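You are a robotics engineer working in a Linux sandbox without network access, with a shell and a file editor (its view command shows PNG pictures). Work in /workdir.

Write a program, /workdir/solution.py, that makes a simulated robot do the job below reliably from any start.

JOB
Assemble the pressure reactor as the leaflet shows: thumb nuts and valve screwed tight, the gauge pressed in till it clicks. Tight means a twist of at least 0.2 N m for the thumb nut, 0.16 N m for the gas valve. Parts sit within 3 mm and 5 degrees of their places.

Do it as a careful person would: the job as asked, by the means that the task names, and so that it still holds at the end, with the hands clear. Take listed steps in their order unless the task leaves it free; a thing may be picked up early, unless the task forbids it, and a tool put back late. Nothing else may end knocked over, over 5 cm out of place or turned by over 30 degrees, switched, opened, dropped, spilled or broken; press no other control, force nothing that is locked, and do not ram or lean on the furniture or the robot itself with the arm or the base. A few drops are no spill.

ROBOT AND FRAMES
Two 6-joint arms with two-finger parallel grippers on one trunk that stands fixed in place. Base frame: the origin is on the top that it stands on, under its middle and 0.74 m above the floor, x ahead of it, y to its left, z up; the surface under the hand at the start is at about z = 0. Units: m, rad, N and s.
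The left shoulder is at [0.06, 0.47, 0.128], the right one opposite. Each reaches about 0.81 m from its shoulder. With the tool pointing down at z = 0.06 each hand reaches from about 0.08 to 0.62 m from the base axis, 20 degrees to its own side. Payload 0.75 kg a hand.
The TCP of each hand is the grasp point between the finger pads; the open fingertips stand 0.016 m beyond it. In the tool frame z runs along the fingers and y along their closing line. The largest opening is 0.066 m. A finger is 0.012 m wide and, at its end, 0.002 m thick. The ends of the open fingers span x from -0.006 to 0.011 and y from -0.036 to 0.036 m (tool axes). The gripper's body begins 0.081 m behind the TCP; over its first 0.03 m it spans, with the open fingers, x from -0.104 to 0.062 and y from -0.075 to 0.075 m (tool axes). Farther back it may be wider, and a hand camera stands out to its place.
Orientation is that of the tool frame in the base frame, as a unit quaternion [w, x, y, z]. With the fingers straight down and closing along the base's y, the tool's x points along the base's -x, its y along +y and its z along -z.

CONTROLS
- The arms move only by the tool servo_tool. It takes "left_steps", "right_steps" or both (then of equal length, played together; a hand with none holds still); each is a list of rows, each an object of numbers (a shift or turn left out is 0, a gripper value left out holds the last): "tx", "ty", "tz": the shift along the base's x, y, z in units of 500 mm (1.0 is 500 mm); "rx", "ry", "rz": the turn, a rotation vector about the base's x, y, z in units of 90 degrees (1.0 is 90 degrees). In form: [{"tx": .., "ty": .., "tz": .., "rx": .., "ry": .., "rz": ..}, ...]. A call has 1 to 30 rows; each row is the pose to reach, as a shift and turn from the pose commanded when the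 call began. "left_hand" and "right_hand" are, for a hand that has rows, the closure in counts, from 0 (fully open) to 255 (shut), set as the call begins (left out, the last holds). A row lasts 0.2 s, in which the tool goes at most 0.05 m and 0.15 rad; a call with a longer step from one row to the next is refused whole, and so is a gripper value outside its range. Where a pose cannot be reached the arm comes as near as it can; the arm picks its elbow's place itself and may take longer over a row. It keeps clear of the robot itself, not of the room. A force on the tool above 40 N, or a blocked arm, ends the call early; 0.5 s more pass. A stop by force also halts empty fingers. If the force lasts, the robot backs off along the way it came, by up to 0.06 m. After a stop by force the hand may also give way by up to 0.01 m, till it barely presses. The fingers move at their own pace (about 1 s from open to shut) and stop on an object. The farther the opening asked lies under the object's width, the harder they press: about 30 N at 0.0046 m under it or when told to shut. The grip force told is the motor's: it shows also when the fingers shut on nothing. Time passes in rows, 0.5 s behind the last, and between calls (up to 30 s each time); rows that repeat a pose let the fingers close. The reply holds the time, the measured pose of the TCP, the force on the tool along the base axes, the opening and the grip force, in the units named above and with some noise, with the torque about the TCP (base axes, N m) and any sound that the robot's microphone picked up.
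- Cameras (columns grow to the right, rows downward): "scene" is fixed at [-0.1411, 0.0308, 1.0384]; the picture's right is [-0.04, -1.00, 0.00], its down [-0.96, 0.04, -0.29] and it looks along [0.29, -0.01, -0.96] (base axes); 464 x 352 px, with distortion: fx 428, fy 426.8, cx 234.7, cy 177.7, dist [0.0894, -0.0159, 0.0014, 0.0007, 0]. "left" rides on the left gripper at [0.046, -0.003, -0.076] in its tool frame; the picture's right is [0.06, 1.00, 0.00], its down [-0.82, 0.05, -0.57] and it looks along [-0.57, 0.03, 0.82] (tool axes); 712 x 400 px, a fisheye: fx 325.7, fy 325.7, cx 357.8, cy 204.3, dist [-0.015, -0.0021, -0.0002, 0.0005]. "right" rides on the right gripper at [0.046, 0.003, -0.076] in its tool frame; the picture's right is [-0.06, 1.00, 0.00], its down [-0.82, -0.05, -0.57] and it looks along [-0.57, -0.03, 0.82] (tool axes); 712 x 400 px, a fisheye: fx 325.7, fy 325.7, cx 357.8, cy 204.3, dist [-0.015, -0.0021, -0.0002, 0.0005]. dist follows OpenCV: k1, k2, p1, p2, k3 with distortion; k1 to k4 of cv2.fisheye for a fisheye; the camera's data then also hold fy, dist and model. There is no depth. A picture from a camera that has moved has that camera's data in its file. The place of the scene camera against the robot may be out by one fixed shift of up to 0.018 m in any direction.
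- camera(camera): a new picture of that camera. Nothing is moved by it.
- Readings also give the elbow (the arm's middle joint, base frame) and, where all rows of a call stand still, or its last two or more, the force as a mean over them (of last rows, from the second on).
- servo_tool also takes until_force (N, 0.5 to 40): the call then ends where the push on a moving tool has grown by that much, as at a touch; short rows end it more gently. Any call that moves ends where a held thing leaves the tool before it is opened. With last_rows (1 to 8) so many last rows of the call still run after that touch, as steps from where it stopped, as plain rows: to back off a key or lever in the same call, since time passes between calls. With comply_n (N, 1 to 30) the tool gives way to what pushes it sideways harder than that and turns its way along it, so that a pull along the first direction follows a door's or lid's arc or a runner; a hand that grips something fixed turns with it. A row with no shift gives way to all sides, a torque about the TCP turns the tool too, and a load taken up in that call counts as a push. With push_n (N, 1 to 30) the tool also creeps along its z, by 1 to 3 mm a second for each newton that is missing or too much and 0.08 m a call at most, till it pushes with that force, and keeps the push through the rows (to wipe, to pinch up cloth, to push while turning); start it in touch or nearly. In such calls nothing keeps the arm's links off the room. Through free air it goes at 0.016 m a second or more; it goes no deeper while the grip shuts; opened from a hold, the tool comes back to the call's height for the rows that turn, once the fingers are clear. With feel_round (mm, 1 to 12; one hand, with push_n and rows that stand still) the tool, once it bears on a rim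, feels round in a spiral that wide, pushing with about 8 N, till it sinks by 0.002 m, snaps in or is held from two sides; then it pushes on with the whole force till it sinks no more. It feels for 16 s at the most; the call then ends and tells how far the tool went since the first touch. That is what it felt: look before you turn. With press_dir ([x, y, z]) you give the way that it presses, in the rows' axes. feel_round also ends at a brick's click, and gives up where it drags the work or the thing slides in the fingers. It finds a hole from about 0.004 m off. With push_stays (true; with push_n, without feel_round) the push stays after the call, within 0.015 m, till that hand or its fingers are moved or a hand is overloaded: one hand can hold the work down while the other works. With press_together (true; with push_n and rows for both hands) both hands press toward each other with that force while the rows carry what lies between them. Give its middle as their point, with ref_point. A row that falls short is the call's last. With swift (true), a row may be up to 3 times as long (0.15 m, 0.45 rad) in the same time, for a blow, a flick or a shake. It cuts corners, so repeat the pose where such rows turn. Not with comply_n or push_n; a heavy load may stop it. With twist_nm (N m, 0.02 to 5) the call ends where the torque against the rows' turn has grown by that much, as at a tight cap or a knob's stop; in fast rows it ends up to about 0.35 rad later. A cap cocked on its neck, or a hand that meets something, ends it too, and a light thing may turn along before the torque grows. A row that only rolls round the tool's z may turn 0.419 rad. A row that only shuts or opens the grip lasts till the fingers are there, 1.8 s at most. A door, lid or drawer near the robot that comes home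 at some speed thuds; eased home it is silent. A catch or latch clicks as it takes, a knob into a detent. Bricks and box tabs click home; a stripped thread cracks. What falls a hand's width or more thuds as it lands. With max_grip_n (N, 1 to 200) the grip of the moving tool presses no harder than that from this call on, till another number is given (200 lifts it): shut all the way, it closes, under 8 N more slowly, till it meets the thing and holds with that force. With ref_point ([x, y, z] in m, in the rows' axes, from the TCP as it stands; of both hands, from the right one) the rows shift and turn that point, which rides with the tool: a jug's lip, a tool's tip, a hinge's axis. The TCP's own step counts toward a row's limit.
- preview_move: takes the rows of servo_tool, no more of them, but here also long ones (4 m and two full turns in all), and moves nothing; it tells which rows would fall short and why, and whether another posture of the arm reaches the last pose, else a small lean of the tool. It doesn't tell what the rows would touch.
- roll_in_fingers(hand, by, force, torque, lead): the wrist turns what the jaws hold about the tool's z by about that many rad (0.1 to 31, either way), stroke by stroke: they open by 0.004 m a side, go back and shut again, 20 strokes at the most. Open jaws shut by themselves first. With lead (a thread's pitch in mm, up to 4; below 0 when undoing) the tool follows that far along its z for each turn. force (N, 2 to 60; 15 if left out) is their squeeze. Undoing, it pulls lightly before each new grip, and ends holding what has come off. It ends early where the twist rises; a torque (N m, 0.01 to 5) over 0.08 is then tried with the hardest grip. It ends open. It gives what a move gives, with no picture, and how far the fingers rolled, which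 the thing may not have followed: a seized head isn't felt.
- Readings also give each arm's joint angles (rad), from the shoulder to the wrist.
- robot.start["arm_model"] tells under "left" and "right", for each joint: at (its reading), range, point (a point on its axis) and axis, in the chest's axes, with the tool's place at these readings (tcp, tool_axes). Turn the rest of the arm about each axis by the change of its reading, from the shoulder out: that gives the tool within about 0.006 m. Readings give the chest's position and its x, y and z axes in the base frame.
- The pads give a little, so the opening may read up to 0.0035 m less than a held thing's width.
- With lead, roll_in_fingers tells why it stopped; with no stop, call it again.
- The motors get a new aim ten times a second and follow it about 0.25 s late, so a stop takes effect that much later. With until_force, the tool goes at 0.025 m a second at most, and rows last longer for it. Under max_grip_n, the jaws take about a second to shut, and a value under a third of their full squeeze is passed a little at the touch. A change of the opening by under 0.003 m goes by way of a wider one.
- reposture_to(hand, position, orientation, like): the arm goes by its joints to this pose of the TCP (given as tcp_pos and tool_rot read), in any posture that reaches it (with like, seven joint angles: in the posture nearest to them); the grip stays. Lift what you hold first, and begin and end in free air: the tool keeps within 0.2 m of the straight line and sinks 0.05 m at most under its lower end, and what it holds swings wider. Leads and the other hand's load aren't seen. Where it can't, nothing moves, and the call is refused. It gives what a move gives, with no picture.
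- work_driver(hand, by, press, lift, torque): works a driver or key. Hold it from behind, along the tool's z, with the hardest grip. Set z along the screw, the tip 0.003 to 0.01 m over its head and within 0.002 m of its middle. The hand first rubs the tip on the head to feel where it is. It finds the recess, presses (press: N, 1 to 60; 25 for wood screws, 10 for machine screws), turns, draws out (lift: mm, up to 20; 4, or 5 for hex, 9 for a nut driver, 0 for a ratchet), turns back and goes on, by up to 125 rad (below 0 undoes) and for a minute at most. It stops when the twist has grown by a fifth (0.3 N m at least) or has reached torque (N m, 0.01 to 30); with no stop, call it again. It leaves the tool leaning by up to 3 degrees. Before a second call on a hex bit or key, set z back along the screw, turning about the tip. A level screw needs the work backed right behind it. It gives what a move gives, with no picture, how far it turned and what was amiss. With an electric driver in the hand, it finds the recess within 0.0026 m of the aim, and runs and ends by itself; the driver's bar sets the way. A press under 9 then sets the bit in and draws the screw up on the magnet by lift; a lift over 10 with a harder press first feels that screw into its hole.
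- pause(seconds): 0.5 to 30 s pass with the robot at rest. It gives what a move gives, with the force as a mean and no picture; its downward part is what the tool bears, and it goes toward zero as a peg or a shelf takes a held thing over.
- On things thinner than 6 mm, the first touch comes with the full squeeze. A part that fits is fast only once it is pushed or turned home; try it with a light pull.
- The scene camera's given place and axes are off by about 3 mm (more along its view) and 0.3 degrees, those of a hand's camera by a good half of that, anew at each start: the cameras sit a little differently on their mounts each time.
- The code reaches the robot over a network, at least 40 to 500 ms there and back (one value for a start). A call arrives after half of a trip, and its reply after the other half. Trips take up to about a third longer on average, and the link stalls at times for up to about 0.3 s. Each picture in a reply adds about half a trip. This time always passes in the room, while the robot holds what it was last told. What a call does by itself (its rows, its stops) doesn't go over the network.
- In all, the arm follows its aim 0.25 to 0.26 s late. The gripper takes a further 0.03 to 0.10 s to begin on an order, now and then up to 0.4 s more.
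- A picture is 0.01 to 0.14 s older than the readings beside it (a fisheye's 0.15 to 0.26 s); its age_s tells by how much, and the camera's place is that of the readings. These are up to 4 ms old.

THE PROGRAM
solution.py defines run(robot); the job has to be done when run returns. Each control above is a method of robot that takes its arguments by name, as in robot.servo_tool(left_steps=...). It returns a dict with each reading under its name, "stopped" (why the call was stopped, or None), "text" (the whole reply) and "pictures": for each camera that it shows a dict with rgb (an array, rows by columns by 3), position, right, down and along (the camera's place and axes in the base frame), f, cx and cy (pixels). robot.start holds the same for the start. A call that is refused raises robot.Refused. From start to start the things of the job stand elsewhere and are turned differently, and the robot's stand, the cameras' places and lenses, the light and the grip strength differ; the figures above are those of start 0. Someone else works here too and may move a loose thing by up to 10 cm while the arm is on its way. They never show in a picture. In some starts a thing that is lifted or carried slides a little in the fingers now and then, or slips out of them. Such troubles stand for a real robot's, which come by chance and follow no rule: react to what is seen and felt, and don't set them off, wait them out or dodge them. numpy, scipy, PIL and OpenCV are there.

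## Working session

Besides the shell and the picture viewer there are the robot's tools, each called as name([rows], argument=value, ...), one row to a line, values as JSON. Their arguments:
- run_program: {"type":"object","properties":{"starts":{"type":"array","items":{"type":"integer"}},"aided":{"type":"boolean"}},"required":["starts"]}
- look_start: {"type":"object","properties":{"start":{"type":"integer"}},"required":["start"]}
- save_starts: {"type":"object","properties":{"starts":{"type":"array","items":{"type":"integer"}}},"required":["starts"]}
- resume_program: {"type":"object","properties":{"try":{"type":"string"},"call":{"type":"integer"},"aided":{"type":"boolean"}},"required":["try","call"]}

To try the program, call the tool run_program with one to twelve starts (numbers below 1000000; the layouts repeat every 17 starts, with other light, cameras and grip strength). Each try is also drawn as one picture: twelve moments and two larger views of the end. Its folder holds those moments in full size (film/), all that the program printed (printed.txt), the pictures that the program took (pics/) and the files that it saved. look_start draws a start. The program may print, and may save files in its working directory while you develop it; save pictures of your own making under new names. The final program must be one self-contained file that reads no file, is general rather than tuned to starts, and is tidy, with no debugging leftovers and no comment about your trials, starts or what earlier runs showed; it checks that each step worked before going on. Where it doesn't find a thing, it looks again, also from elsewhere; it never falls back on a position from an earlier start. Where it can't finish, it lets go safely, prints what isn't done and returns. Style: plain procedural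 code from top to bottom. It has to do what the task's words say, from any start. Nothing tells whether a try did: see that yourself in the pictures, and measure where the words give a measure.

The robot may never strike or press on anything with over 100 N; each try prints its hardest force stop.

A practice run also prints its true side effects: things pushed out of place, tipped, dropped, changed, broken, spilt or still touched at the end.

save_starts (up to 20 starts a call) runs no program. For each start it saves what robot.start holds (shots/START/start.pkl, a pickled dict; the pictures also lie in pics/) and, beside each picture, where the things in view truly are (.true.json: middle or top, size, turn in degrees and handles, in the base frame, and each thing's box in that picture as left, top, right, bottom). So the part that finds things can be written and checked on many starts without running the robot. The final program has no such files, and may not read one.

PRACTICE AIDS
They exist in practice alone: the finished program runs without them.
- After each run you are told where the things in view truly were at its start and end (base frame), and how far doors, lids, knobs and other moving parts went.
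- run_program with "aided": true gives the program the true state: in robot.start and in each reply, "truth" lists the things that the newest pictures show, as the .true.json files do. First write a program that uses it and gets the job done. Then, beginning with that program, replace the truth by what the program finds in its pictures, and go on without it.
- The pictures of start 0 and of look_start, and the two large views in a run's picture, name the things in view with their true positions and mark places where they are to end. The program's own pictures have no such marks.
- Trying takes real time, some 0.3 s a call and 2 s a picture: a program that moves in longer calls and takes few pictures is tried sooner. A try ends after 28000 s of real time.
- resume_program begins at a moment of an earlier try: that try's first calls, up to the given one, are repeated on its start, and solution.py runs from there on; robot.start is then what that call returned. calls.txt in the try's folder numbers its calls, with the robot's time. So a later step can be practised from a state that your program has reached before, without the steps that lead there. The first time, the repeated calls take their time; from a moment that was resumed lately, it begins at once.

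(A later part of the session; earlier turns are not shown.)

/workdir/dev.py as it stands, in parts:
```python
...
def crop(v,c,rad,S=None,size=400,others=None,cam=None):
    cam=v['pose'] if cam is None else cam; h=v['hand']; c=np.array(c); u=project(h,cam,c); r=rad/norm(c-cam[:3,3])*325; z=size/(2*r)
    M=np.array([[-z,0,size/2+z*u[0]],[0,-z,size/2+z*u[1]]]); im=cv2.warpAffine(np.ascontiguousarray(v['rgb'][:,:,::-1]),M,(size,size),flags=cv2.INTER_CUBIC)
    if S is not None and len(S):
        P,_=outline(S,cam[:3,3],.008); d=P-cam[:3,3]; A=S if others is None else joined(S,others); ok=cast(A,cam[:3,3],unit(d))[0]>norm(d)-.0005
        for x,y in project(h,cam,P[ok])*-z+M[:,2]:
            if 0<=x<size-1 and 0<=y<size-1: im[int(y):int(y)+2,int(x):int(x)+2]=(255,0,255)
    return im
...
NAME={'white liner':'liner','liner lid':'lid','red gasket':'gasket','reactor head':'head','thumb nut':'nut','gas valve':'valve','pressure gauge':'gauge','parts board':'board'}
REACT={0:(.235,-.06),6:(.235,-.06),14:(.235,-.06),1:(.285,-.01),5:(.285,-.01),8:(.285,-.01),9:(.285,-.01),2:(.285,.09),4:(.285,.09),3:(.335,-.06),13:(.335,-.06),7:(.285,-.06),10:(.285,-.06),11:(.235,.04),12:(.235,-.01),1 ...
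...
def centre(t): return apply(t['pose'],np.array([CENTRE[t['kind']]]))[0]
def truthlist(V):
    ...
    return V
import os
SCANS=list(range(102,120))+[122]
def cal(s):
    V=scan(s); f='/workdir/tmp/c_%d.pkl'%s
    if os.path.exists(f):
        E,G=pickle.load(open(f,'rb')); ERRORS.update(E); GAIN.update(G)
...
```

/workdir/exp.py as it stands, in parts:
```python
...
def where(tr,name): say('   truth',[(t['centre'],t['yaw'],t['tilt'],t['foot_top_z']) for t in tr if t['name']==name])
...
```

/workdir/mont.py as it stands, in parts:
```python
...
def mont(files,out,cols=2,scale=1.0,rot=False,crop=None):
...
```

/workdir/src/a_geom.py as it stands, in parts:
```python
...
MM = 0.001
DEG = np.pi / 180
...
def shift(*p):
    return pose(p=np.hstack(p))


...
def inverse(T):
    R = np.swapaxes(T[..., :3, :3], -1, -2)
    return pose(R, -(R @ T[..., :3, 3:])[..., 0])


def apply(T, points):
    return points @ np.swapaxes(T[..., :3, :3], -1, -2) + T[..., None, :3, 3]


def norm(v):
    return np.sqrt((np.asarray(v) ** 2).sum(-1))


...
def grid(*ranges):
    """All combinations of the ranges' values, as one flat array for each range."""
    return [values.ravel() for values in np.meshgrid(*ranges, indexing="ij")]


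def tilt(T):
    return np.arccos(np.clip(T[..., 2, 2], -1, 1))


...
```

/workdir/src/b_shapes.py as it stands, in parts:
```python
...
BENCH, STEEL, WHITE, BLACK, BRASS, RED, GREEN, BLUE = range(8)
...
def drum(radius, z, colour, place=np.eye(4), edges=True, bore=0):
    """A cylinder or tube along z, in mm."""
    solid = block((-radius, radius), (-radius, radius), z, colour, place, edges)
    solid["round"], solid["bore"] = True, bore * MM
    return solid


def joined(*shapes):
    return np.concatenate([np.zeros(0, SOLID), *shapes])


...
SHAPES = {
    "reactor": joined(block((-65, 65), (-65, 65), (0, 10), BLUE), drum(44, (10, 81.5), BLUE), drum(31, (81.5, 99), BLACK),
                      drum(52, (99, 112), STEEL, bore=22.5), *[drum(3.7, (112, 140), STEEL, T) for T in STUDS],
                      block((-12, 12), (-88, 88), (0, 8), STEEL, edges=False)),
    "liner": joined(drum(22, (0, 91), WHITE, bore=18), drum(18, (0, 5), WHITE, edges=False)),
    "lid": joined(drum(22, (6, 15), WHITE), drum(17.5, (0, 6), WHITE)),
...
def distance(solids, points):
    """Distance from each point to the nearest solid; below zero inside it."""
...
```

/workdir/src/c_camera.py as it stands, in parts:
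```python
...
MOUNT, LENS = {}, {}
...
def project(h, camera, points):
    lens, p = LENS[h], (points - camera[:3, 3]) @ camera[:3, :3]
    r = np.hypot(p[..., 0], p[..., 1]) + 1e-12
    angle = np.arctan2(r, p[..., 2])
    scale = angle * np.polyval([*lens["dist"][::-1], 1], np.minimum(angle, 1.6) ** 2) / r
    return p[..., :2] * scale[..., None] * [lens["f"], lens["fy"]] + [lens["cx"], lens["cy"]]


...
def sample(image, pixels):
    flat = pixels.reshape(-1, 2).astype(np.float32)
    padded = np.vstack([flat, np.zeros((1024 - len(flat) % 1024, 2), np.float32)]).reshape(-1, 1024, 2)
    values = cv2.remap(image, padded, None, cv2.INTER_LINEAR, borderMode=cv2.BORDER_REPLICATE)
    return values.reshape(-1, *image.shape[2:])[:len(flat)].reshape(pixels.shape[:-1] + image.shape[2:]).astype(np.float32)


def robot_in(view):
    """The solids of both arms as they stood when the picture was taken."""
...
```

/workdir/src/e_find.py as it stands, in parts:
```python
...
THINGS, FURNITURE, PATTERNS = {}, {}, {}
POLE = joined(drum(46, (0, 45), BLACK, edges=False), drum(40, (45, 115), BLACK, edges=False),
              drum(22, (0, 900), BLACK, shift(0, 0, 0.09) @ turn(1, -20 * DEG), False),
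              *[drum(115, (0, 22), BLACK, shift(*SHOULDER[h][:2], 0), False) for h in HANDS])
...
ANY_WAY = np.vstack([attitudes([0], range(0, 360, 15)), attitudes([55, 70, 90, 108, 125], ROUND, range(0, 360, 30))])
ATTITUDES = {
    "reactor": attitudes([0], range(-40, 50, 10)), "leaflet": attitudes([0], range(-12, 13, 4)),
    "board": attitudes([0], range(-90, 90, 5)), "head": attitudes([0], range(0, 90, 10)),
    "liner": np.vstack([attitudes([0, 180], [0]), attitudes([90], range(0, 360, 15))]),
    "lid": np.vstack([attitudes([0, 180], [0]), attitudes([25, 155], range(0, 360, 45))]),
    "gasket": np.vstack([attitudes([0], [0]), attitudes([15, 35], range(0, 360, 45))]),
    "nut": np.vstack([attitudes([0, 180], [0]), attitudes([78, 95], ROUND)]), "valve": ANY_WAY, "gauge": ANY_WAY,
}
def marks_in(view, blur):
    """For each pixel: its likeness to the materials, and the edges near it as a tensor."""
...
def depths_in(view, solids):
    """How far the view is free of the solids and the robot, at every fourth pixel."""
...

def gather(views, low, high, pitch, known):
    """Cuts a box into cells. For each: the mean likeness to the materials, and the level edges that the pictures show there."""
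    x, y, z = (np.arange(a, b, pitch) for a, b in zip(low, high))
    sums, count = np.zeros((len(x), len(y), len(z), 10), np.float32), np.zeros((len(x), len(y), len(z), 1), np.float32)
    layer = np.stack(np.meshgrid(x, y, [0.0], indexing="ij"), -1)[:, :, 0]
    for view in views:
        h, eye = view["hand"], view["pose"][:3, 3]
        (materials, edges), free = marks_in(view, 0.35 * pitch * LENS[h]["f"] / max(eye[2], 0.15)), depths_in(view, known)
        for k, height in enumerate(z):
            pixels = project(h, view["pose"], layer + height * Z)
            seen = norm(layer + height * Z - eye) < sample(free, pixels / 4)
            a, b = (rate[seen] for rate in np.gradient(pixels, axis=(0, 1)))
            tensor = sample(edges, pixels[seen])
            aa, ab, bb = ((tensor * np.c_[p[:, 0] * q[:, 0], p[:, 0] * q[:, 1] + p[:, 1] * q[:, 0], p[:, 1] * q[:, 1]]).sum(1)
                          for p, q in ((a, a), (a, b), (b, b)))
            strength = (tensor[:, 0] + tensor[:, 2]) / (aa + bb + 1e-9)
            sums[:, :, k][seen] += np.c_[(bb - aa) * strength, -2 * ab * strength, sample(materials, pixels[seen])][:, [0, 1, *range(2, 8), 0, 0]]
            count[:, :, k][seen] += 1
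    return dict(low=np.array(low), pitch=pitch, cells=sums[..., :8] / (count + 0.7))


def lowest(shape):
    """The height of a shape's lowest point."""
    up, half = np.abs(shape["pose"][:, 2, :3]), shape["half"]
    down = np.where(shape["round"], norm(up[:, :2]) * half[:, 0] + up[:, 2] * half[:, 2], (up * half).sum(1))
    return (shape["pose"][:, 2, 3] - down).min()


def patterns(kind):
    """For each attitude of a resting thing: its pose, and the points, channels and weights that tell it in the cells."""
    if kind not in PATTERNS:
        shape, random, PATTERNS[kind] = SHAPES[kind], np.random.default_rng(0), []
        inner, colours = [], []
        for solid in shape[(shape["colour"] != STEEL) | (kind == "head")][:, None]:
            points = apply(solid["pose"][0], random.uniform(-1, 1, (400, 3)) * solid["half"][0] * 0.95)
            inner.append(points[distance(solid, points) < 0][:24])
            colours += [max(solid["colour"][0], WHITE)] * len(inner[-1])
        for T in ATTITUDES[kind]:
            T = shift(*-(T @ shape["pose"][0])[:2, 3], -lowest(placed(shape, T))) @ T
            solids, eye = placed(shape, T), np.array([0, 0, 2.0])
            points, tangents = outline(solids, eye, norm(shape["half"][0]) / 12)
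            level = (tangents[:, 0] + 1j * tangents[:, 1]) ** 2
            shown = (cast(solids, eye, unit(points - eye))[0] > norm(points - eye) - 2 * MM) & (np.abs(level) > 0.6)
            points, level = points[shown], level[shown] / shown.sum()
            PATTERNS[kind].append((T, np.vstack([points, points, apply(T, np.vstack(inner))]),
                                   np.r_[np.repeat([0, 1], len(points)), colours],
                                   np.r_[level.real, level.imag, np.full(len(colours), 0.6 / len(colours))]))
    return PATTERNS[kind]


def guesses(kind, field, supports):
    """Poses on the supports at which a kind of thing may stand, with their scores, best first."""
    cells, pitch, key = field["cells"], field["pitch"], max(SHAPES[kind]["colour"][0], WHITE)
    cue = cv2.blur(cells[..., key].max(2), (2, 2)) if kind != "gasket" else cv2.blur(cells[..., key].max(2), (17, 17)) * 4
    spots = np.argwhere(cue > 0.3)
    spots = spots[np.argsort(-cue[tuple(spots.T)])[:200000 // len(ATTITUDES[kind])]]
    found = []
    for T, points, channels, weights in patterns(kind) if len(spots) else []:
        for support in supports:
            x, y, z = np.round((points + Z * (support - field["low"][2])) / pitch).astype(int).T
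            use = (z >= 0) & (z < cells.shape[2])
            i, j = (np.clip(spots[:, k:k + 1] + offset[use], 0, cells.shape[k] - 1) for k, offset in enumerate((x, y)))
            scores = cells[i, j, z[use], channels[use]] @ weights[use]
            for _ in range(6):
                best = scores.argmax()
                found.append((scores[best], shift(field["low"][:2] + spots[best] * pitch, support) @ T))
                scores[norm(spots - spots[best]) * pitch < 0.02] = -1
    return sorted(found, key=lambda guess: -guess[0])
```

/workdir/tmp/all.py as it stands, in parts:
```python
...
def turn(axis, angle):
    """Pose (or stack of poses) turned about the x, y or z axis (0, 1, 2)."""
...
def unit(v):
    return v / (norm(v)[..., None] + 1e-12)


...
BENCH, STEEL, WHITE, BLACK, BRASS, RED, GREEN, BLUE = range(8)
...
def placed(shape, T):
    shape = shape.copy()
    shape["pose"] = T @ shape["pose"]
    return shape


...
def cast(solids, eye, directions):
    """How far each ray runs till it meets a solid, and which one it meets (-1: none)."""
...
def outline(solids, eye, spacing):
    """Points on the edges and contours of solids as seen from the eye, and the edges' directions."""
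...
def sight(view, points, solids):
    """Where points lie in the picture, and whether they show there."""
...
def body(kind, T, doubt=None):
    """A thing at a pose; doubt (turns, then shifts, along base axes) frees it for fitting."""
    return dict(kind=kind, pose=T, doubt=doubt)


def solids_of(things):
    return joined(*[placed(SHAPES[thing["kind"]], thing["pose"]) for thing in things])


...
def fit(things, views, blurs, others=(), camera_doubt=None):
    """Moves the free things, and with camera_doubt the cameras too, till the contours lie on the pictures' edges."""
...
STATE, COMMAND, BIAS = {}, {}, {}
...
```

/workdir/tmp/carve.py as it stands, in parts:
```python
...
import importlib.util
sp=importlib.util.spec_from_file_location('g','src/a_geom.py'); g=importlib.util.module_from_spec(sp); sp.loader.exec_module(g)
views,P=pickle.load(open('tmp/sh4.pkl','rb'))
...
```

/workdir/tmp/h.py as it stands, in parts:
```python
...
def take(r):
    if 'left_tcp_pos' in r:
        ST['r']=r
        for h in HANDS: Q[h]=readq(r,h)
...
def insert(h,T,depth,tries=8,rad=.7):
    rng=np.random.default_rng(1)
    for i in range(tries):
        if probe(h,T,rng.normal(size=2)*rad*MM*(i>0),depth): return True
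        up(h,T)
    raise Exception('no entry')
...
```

```bash
cd /workdir; python3 - <<'E'
s=open('src/e_find.py').read()
a=s.index('def gather('); b=s.index('def lowest')
s=s[:a]+'''def gather(views, low, high, pitch, known):
    """Cuts a box into cells. For each: the level edges that the pictures show there, and the mean likeness to the materials."""
    x, y, z = (np.arange(a, b, pitch) for a, b in zip(low, high))
    sums = np.zeros((len(z), len(x) * len(y), 9), np.float32)
    layer = np.transpose(grid(x, y, [0.0])).astype(np.float32)
    for view in views:
        h, camera = view["hand"], view["pose"].astype(np.float32)
        (materials, edges), free = marks_in(view, 0.35 * pitch * LENS[h]["f"] / max(camera[2, 3], 0.15)), depths_in(view, known)
        for height, total in zip(z, sums):
            points = layer + np.float32(height * Z)
            pixels = project(h, camera, points)
            seen = np.flatnonzero(norm(points - camera[:3, 3]) < sample(free, pixels / 4))
            (a, b), (c, d) = (rate.reshape(-1, 2)[seen].T for rate in np.gradient(pixels.reshape(len(x), len(y), 2), axis=(0, 1)))
            uu, uv, vv = sample(edges, pixels[seen]).T
            xx, yy = uu * a * a + 2 * uv * a * b + vv * b * b, uu * c * c + 2 * uv * c * d + vv * d * d
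            xy, strength = uu * a * c + uv * (a * d + b * c) + vv * b * d, (uu + vv) / (xx + yy + 1e-9)
            total[seen] += np.c_[(yy - xx) * strength, -2 * xy * strength, sample(materials, pixels[seen]), np.ones_like(uu)]
    cells = (sums[..., :8] / (sums[..., 8:] + 0.7)).reshape(len(z), len(x), len(y), 8)
    return dict(low=np.array(low), pitch=pitch, cells=cells, views=views)


'''+s[b:]
a=s.index('def guesses(')
s=s[:a]+'''def guesses(kind, field, supports):
    """Poses on the supports at which a kind of thing may rest, with their scores, best first."""
    cells, pitch = field["cells"], field["pitch"]
    cue = cells[..., max(SHAPES[kind]["colour"][0], WHITE)].max(0)
    cue = cv2.blur(cue, (17, 17)) * 4 if kind == "gasket" else cv2.blur(cue, (2, 2))
    spots = np.argwhere(cue > 0.25)
    spots = spots[np.argsort(-cue[tuple(spots.T)])[:200000 // len(ATTITUDES[kind])]]
    found, starts = [], (spots @ cells.strides[1:3])[:, None] // 4
    for T, points, channels, weights in patterns(kind) if len(spots) else []:
        for support in supports:
            steps = np.round((points + Z * (support - field["low"][2])) / pitch).astype(int)[:, [2, 0, 1]]
            use = (steps[:, 0] >= 0) & (steps[:, 0] < len(cells))
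            scores = cells.take(starts + (steps @ cells.strides[:3] // 4 + channels)[use], mode="clip") @ weights[use]
            for _ in range(6):
                best = scores.argmax()
                found.append((scores[best], np.r_[field["low"][:2] + spots[best] * pitch, support], T))
                scores[np.abs(spots - spots[best]).max(1) * pitch < 0.02] = -1
    return ((score, shift(spot) @ T) for score, spot, T in sorted(found, key=lambda guess: -guess[0]))


def inner_points(kind):
    T, points, channels, _ = patterns(kind)[0]
    return apply(inverse(T), points[channels >= WHITE])


def nearest_views(thing, views, count):
    """The pictures that show a thing best."""
    points, others = apply(thing["pose"], inner_points(thing["kind"])[::3]), [t for t in THINGS.values() if t is not thing]
    shown = [sight(view, points, joined(solids_of(others), robot_in(view)))[1].mean() / norm(view["pose"][:3, 3] - points[0])
             for view in views]
    return [views[k] for k in np.argsort(shown)[::-1][:count] if shown[k] > 0]


def resting_doubt(T, shifts=5 * MM):
    """A thing that stands on its foot or its head can't lean."""
    lean = 0.015 if abs(T[2, 2]) > 0.995 else 0.15
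    return [lean, lean, 0.2, shifts, shifts, 0.6 * shifts]


def find(kind, field, supports, tries=6):
    """The thing of this kind that best fits the pictures and isn't where a known thing is; None if none does."""
    known, rivals, points = joined(POLE, solids_of(THINGS.values())), [], inner_points(kind)
    for score, T in guesses(kind, field, supports):
        if len(rivals) == tries or score < max([0.25] + [0.7 * rival["score"] for rival in rivals]):
            break
        new = all(norm(apply(T, points) - apply(rival["pose"], points)).mean() > 0.4 * norm(points.std(0)) for rival in rivals)
        if new and (distance(known, apply(T, points)) < -MM).mean() < 0.15:
            rivals.append(dict(body(kind, T, resting_doubt(T, 1.3 * field["pitch"])), score=score))
    for thing in rivals:
        blurs = [6, 4, 3, 2, 1.5, 1.5] if kind in ("reactor", "leaflet") else [3, 2.5, 2, 1.5, 1.2, 1.2]
        fit([thing], nearest_views(thing, field["views"], 6), blurs, THINGS.values())
    STATE["rivals"] = rivals
    best = max(rivals, key=lambda thing: thing["match"] + 0.5 * thing["score"], default=None)
    return best if best and best["match"] > 0.3 else None
'''
s=s.replace('''    "valve": ANY_WAY, "gauge": ANY_WAY,''','XX')
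open('src/e_find.py','w').write(s)
s=open('src/c_camera.py').read()
s=s.replace('''    scale = angle * np.polyval([*lens["dist"][::-1], 1], np.minimum(angle, 1.6) ** 2) / r
    return p[..., :2] * scale[..., None] * [lens["f"], lens["fy"]] + [lens["cx"], lens["cy"]]
''','''    square, (k1, k2, k3, k4) = np.minimum(angle, 1.6) ** 2, map(float, lens["dist"])
    scale = angle * (1 + square * (k1 + square * (k2 + square * (k3 + square * k4)))) / r
    return np.stack([p[..., 0] * scale * lens["f"] + lens["cx"], p[..., 1] * scale * lens["fy"] + lens["cy"]], -1)
''')
open('src/c_camera.py','w').write(s)
s=open('src/a_geom.py').read()
s=s.replace('''    return np.sqrt((np.asarray(v) ** 2).sum(-1))''','''    return np.sqrt(np.einsum("...i,...i", v, v))''')
s='''import os

os.environ.setdefault("OPENBLAS_NUM_THREADS", "1")

'''+s if False else s
open('src/a_geom.py','w').write(s)
E
cat > tmp/t2.py <<'E'
import sys; sys.path.insert(0,'/workdir')
from dev import *
ims=[]
for s in map(int,sys.argv[1:]):
    V=cal(s); t0=time.process_time(); TL=truthlist(V); o=[]
    F=gather(V,(.1,-.6,0),(.7,.4,.125),.008,POLE); t1=time.process_time()
    for k in('reactor','leaflet'):
        THINGS[k]=t=find(k,F,[0],8); o.append('%s %s %.2f'%(k[:3],(t['pose'][:2,3]*1e3).round(),t['match']))
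    off=np.r_[THINGS['reactor']['pose'][:2,3]-REACT[s%17],0]
    t2=time.process_time(); F=gather(V,(-.06,-.48,0),(.6,.54,.106),.004,joined(POLE,solids_of(THINGS.values()))); t3=time.process_time()
    for i,(k,sup) in enumerate([('board',[0])]*2+[('head',[.02]),('gasket',[.026]),('liner',[0]),('lid',[0]),('gauge',[0,.012]),('valve',[0,.012])]+[('nut',[0,.012])]*4):
        t=find(k,F,sup); tr=[u for u in TL if NAME[u['name']]==k]
        if t is None: o.append('NO '+k); continue
        THINGS[k+str(i)]=t; c=centre(t)-off; u=min(tr,key=lambda u:norm(u['centre']-c)); e=norm(u['centre']-c)*1e3; dt=tilt(t['pose'])/DEG-u['tilt']
        if k=='gasket': THINGS['stand']=body('stand',t['pose']) if 'stand' in SHAPES else t
        o.append('%s%s %d/%d %.2f %.2f'%('**' if e>8 or abs(dt)>8 else '',k[:3],e,dt,t['match'],t['score']))
        if e>8 or abs(dt)>8:
            print('   rivals',k,u,[(round(float(r['match']),2),round(float(r['score']),2),round(tilt(r['pose'])/DEG),round(norm(centre(r)-off-u['centre'])*1e3)) for r in STATE['rivals']])
            ims+=[crop(v,centre(t),.06,solids_of([t]),300) for v in nearest_views(t,V,6)]
    print(s,' | '.join(o),'cpu %.0f %.0f %.0f %.0f'%(t1-t0,t2-t1,t3-t2,time.process_time()-t3),flush=True)
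if ims: mont.mont(ims,'/workdir/tmp/m%s.png'%sys.argv[1],6,1)
E
python3 - <<'E'
s=open('/workdir/src/b_shapes.py').read()
s=s.replace('''    "leaflet":''','''    "stand": joined(drum(26, (-14, 0), WHITE, edges=False), drum(21, (0, 5), WHITE)),
    "leaflet":''')
open('/workdir/src/b_shapes.py','w').write(s)
E
export OMP_NUM_THREADS=1; python3 tmp/t2.py 111 112 113 114 115 > tmp/o0 2>&1 & python3 tmp/t2.py 116 117 118 119 122 > tmp/o1 2>&1; wait; cat tmp/o0 tmp/o1
```

```text
111 rea [292.  -8.] 0.63 | lea [445. -82.] 0.79 | boa 4/0 0.85 0.97 | boa 1/0 0.72 1.07 | hea 0/0 0.70 0.70 | gas 0/1 0.80 1.04 | lin 0/0 0.86 1.03 | lid 2/0 0.69 1.09 | gau 1/1 0.81 0.55 | val 1/0 0.65 0.48 | nut 0/0 0.88 1.03 | nut 1/0 0.86 0.88 | nut 1/0 0.87 0.83 | nut 1/-1 0.73 0.80 cpu 7 3 8 33
   rivals liner {'name': 'white liner', 'centre': [0.371, 0.047, 0.046], 'size': [0.044, 0.044, 0.091], 'yaw': -99.0, 'tilt': 0, 'foot_top_z': [0.0, 0.091]} [(0.71, 1.05, 1, 2), (0.77, 0.99, 180, 2)]
112 rea [283. -62.] 0.62 | lea [ 436. -142.] 0.90 | boa 5/0 0.86 1.02 | boa 3/1 0.62 1.02 | hea 3/0 0.61 0.65 | gas 3/2 0.68 1.00 | **lin 1/179 0.77 0.99 | lid 6/0 0.70 1.04 | gau 4/1 0.73 0.56 | val 1/0 0.67 0.61 | nut 2/0 0.85 0.98 | nut 4/0 0.80 1.01 | nut 2/1 0.68 0.95 | nut 1/1 0.66 0.83 cpu 5 2 8 19
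113 rea [235.  39.] 0.68 | lea [377. -40.] 0.74 | boa 2/0 0.73 1.01 | boa 4/0 0.76 0.93 | hea 1/0 0.75 0.65 | gas 1/0 0.82 1.14 | lin 1/0 0.82 1.05 | lid 1/0 0.75 0.99 | gau 1/0 0.73 0.52 | val 2/0 0.70 0.58 | nut 2/0 0.83 1.09 | nut 1/0 0.83 0.80 | nut 2/0 0.72 0.66 | nut 1/0 0.71 0.69 cpu 4 1 7 19
114 rea [239. -12.] 0.64 | lea [390. -92.] 0.84 | boa 4/0 0.71 1.17 | boa 3/1 0.61 1.02 | hea 2/0 0.64 0.58 | gas 3/0 0.73 1.06 | lin 2/0 0.73 1.13 | lid 2/0 0.64 1.12 | gau 1/1 0.68 0.56 | val 3/0 0.68 0.58 | nut 1/0 0.84 1.10 | nut 2/0 0.79 1.04 | nut 4/0 0.78 1.06 | nut 1/0 0.72 1.01 cpu 4 2 7 15
115 rea [338. -55.] 0.66 | lea [ 496. -184.] 0.65 | boa 4/0 0.73 1.08 | boa 2/0 0.69 0.99 | hea 2/0 0.70 0.55 | gas 2/1 0.81 1.02 | lin 2/0 0.86 1.02 | lid 4/1 0.81 1.09 | gau 1/1 0.83 0.56 | val 4/0 0.75 0.61 | nut 0/0 0.80 0.96 | nut 0/0 0.77 1.02 | nut 1/0 0.84 0.88 | nut 2/0 0.80 0.92 cpu 4 1 5 15
116 rea [236. -60.] 0.72 | lea [ 387. -136.] 0.79 | boa 7/0 0.79 1.08 | boa 4/0 0.77 1.03 | hea 3/0 0.63 0.55 | gas 3/1 0.63 1.04 | lin 4/0 0.75 1.14 | lid 4/0 0.73 1.03 | gau 6/0 0.66 0.39 | val 4/1 0.70 0.56 | nut 2/0 0.88 1.02 | nut 5/0 0.89 0.94 | nut 3/0 0.85 0.97 | nut 3/0 0.74 0.79 cpu 7 2 9 31
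117 rea [328. -10.] 0.66 | lea [ 452. -149.] 0.91 | boa 3/0 0.69 1.05 | boa 3/0 0.66 1.04 | hea 3/0 0.68 0.53 | gas 2/2 0.78 1.08 | lin 3/1 0.82 0.94 | lid 3/0 0.76 1.12 | gau 3/-1 0.63 0.61 | val 5/0 0.68 0.60 | nut 2/0 0.81 1.00 | nut 4/0 0.78 0.99 | nut 3/1 0.72 0.88 | nut 4/-1 0.76 0.66 cpu 5 2 9 23
   rivals gauge {'name': 'pressure gauge', 'centre': [0.039, -0.243, 0.011], 'size': [0.05, 0.022, 0.075], 'yaw': -117.0, 'tilt': 90, 'foot_top_z': [0.0, 0.022]} [(0.35, 0.43, 91, 27), (0.21, 0.4, 74, 34), (0.18, 0.38, 93, 34), (0.34, 0.37, 92, 29), (0.14, 0.37, 94, 34), (0.14, 0.36, 92, 34)]
118 rea [233.  -9.] 0.62 | lea [386. -89.] 0.97 | boa 2/0 0.61 1.14 | boa 4/0 0.60 1.01 | hea 1/0 0.70 0.53 | gas 1/1 0.82 1.03 | lin 2/0 0.81 1.06 | lid 2/1 0.67 1.02 | **gau 27/0 0.35 0.43 | val 2/0 0.72 0.63 | nut 2/0 0.87 1.06 | nut 1/0 0.85 1.02 | nut 1/1 0.79 0.89 | nut 1/0 0.67 0.90 cpu 4 1 7 16
   rivals liner {'name': 'white liner', 'centre': [0.181, 0.331, 0.046], 'size': [0.044, 0.044, 0.091], 'yaw': 105.0, 'tilt': 0, 'foot_top_z': [0.0, 0.091]} [(0.78, 1.15, 0, 5), (0.85, 1.04, 180, 5)]
119 rea [233. -55.] 0.66 | lea [ 375. -195.] 0.75 | boa 1/0 0.75 1.18 | boa 5/0 0.76 1.07 | hea 4/0 0.65 0.59 | gas 4/2 0.78 1.08 | **lin 4/179 0.85 1.04 | lid 3/0 0.76 1.11 | NO gauge | val 2/0 0.71 0.65 | nut 1/0 0.82 1.01 | nut 3/1 0.78 0.96 | nut 6/0 0.73 0.80 | nut 1/0 0.64 0.90 cpu 4 1 7 16
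122 rea [332. -63.] 0.73 | lea [ 484. -144.] 0.85 | boa 2/0 0.76 1.08 | boa 5/0 0.70 1.04 | hea 2/0 0.68 0.64 | gas 3/1 0.80 1.10 | lin 5/0 0.81 1.15 | lid 4/0 0.77 1.02 | gau 1/0 0.82 0.61 | val 3/2 0.56 0.42 | nut 2/1 0.86 0.98 | nut 1/0 0.83 0.95 | nut 3/1 0.81 0.94 | nut 2/2 0.78 0.94 cpu 4 1 5 17
```

```bash
cd /workdir; python3 - <<'E'
s=open('src/e_find.py').read()
a=s.index('def patterns('); b=s.index('def guesses')
s=s[:a]+'''def inner_points(kind):
    """Points spread through the solids of a kind of thing."""
    random = np.random.default_rng(0)
    spread = [(solid, apply(solid["pose"][0], random.uniform(-0.95, 0.95, (200, 3)) * solid["half"][0])) for solid in SHAPES[kind][:, None]]
    return np.vstack([points[distance(solid, points) < 0][:24] for solid, points in spread])


def patterns(kind):
    """For each attitude of a resting thing: its pose, and the points, channels and weights that tell it in the cells."""
    if kind not in PATTERNS:
        shape, inner, PATTERNS[kind] = SHAPES[kind], inner_points(kind), []
        above, aslant = 2 * Z, apply(turn(2, np.arange(3) * 120 * DEG), np.array([[1.0, 0, 1.7]]))[:, 0]
        for T in ATTITUDES[kind]:
            T = shift(*-(T @ shape["pose"][0])[:2, 3], -lowest(placed(shape, T))) @ T
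            solids = placed(shape, T)
            edge, tangents = outline(solids, above, norm(shape["half"][0]) / 12)
            level = (tangents[:, 0] + 1j * tangents[:, 1]) ** 2
            shown = (cast(solids, above, unit(edge - above))[0] > norm(edge - above) - 2 * MM) & (np.abs(level) > 0.6)
            edge, level = edge[shown], level[shown] / shown.sum()
            thirds = [apply(T, inner[k::3]) for k in range(3)]
            colours = np.hstack([solids["colour"][cast(solids, eye, unit(part - eye))[1]] for eye, part in zip(aslant, thirds)])
            telling = np.where(colours == STEEL, 0.2, 1)
            PATTERNS[kind].append((T, np.vstack([edge, edge, *thirds]), np.r_[np.repeat([0, 1], len(edge)), np.maximum(colours, WHITE)],
                                   np.r_[level.real, level.imag, 0.6 * telling / telling.sum()]))
    return PATTERNS[kind]


'''+s[b:]
a=s.index('def inner_points(kind):\n    T, points'); b=s.index('def nearest_views')
s=s[:a]+s[b:]
s=s.replace('''cv2.blur(cue, (17, 17)) * 4 if kind == "gasket" else''','''cv2.blur(cue, (15, 15)) * 3 if kind in ("gasket", "gauge") else''')
s=s.replace('''[:200000 // len(ATTITUDES[kind])]]''','''[:400000 // len(ATTITUDES[kind])]]''')
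s=s.replace('''    for thing in rivals:
        blurs = [6, 4, 3, 2, 1.5, 1.5] if kind in ("reactor", "leaflet") else [3, 2.5, 2, 1.5, 1.2, 1.2]
        fit([thing], nearest_views(thing, field["views"], 6), blurs, THINGS.values())
    STATE["rivals"] = rivals
    best = max(rivals, key=lambda thing: thing["match"] + 0.5 * thing["score"], default=None)
    return best if best and best["match"] > 0.3 else None
''','''    for thing in rivals:
        blurs = [6, 4, 3, 2, 1.5, 1.5] if kind in ("reactor", "leaflet") else [3, 2.5, 2, 1.5, 1.2, 1.2]
        fit([thing], nearest_views(thing, field["views"], 6), blurs, THINGS.values())
    STATE["rivals"] = rivals
    rivals = [thing for thing in rivals if thing["match"] > 0.4]
    most = max([thing["shown"] for thing in rivals], default=1)
    return max(rivals, key=lambda thing: (thing["match"] - 0.35) * (thing["shown"] / most) ** 0.5 + 0.7 * thing["score"], default=None)
''')
open('src/e_find.py','w').write(s)
E
export OMP_NUM_THREADS=1; python3 -m cProfile -s tottime tmp/t2.py 112 118 > tmp/o0 2>&1 & python3 tmp/t2.py 119 116 > tmp/o1 2>&1; wait; head -24 tmp/o0 | cut -c1-330; cat tmp/o1
```

```text
   rivals liner {'name': 'white liner', 'centre': [0.371, 0.047, 0.046], 'size': [0.044, 0.044, 0.091], 'yaw': -99.0, 'tilt': 0, 'foot_top_z': [0.0, 0.091]} [(0.71, 1.05, 1, 2), (0.77, 0.99, 180, 2)]
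112 rea [283. -62.] 0.62 | lea [ 436. -142.] 0.90 | boa 5/0 0.86 1.02 | boa 3/1 0.62 1.02 | hea 3/0 0.61 0.53 | gas 3/2 0.68 1.00 | **lin 1/179 0.77 0.99 | lid 6/0 0.70 1.04 | NO gauge | val 1/0 0.67 0.57 | nut 2/0 0.85 0.97 | nut 4/0 0.80 1.01 | nut 2/1 0.68 0.96 | nut 1/1 0.66 0.84 cpu 4 2 6 32
118 rea [233.  -9.] 0.62 | lea [386. -89.] 0.97 | boa 2/0 0.61 1.14 | boa 4/0 0.60 1.01 | hea 1/0 0.70 0.43 | gas 1/1 0.82 1.03 | lin 2/0 0.79 1.06 | lid 2/1 0.67 1.02 | NO gauge | val 2/0 0.70 0.53 | nut 2/0 0.87 1.06 | nut 1/0 0.85 1.01 | nut 1/0 0.79 0.88 | nut 1/0 0.67 0.90 cpu 3 1 5 15
         16964663 function calls (16933501 primitive calls) in 69.956 seconds

   Ordered by: internal time

   ncalls  tottime  percall  cumtime  percall filename:lineno(function)
   250793    7.275    0.000    7.275    0.000 {method 'reduce' of 'numpy.ufunc' objects}
       28    5.023    0.179   24.774    0.885 all.py:650(guesses)
    12830    4.759    0.000   13.882    0.001 all.py:221(cast)
     8220    4.439    0.001    4.439    0.001 {method 'take' of 'numpy.ndarray' objects}
   125619    3.066    0.000    4.159    0.000 _index_tricks_impl.py:344(__getitem__)
     3466    2.887    0.001    9.805    0.003 all.py:253(outline)
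    15216    2.282    0.000    2.630    0.000 all.py:315(project)
    25660    1.749    0.000    3.387    0.000 all.py:236(circle)
     8076    1.688    0.000    1.688    0.000 {remap}
    25660    1.687    0.000    2.089    0.000 all.py:231(outward)
      240    1.548    0.006    1.548    0.006 {GaussianBlur}
        4    1.519    0.380   18.016    4.504 all.py:595(gather)
    82083    1.439    0.000    1.859    0.000 _internal.py:450(_promote_fields)
    28236    1.170    0.000    1.219    0.000 shape_base.py:380(stack)
    98203    1.054    0.000    1.054    0.000 {built-in method numpy._core._multiarray_umath.c_einsum}
     2996    0.989    0.000    2.782    0.001 all.py:447(likeness)
119 rea [233. -55.] 0.66 | lea [ 375. -195.] 0.75 | boa 1/0 0.75 1.18 | boa 5/0 0.76 1.07 | hea 4/0 0.65 0.46 | gas 4/2 0.78 1.08 | lin 4/0 0.78 1.15 | lid 3/0 0.76 1.11 | NO gauge | val 2/0 0.71 0.57 | nut 1/0 0.82 1.01 | nut 3/1 0.78 0.94 | nut 1/0 0.64 0.88 | nut 4/1 0.71 0.84 cpu 4 2 6 28
116 rea [236. -60.] 0.70 | lea [ 387. -136.] 0.79 | boa 7/0 0.79 1.08 | boa 4/0 0.77 1.03 | hea 3/0 0.63 0.41 | gas 3/1 0.63 1.04 | lin 4/0 0.75 1.13 | lid 4/0 0.74 1.04 | gau 6/1 0.66 0.44 | val 4/1 0.70 0.49 | nut 2/0 0.88 1.02 | nut 3/0 0.85 0.96 | nut 5/0 0.89 0.93 | nut 3/0 0.73 0.79 cpu 3 1 5 15
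```

```bash
cd /workdir; cat > tmp/t.py <<'E'
import sys; sys.path.insert(0,'/workdir')
from dev import *
ims=[];c2=[]
for s in (112,118,119):
    V=cal(s); TL=truthlist(V)
    F=gather(V,(.1,-.6,0),(.7,.4,.125),.008,POLE)
    for k in('reactor','leaflet'): THINGS[k]=t=find(k,F,[0],8)
    F=gather(V,(-.06,-.48,0),(.6,.54,.106),.004,joined(POLE,solids_of(THINGS.values()))); C=F['cells'].max(0)
    im=np.stack([C[...,WHITE]*.5,C[...,BRASS]+C[...,WHITE]*.5*0,C[...,BLACK]],-1); ims.append(cv2.resize((im[::-1,::-1].clip(0,1)*255).astype(np.uint8),(600,388),interpolation=cv2.INTER_NEAREST))
    g=[u for u in TL if u['name']=='pressure gauge'][0]; t=body('gauge',shift(g['centre'])@shift(0,0,-.0375))
    c2.append(np.vstack([np.hstack([crop(v,g['centre'],.06,None,200) for v in (nearest_views(t,V,3)*3)[:3]]),np.zeros((1,600,3),np.uint8)]))
mont.mont([np.vstack([a,b]) for a,b in zip(ims,c2)],'tmp/m.png',3,1)
E
python3 tmp/t.py
```

```text
(no output)
```

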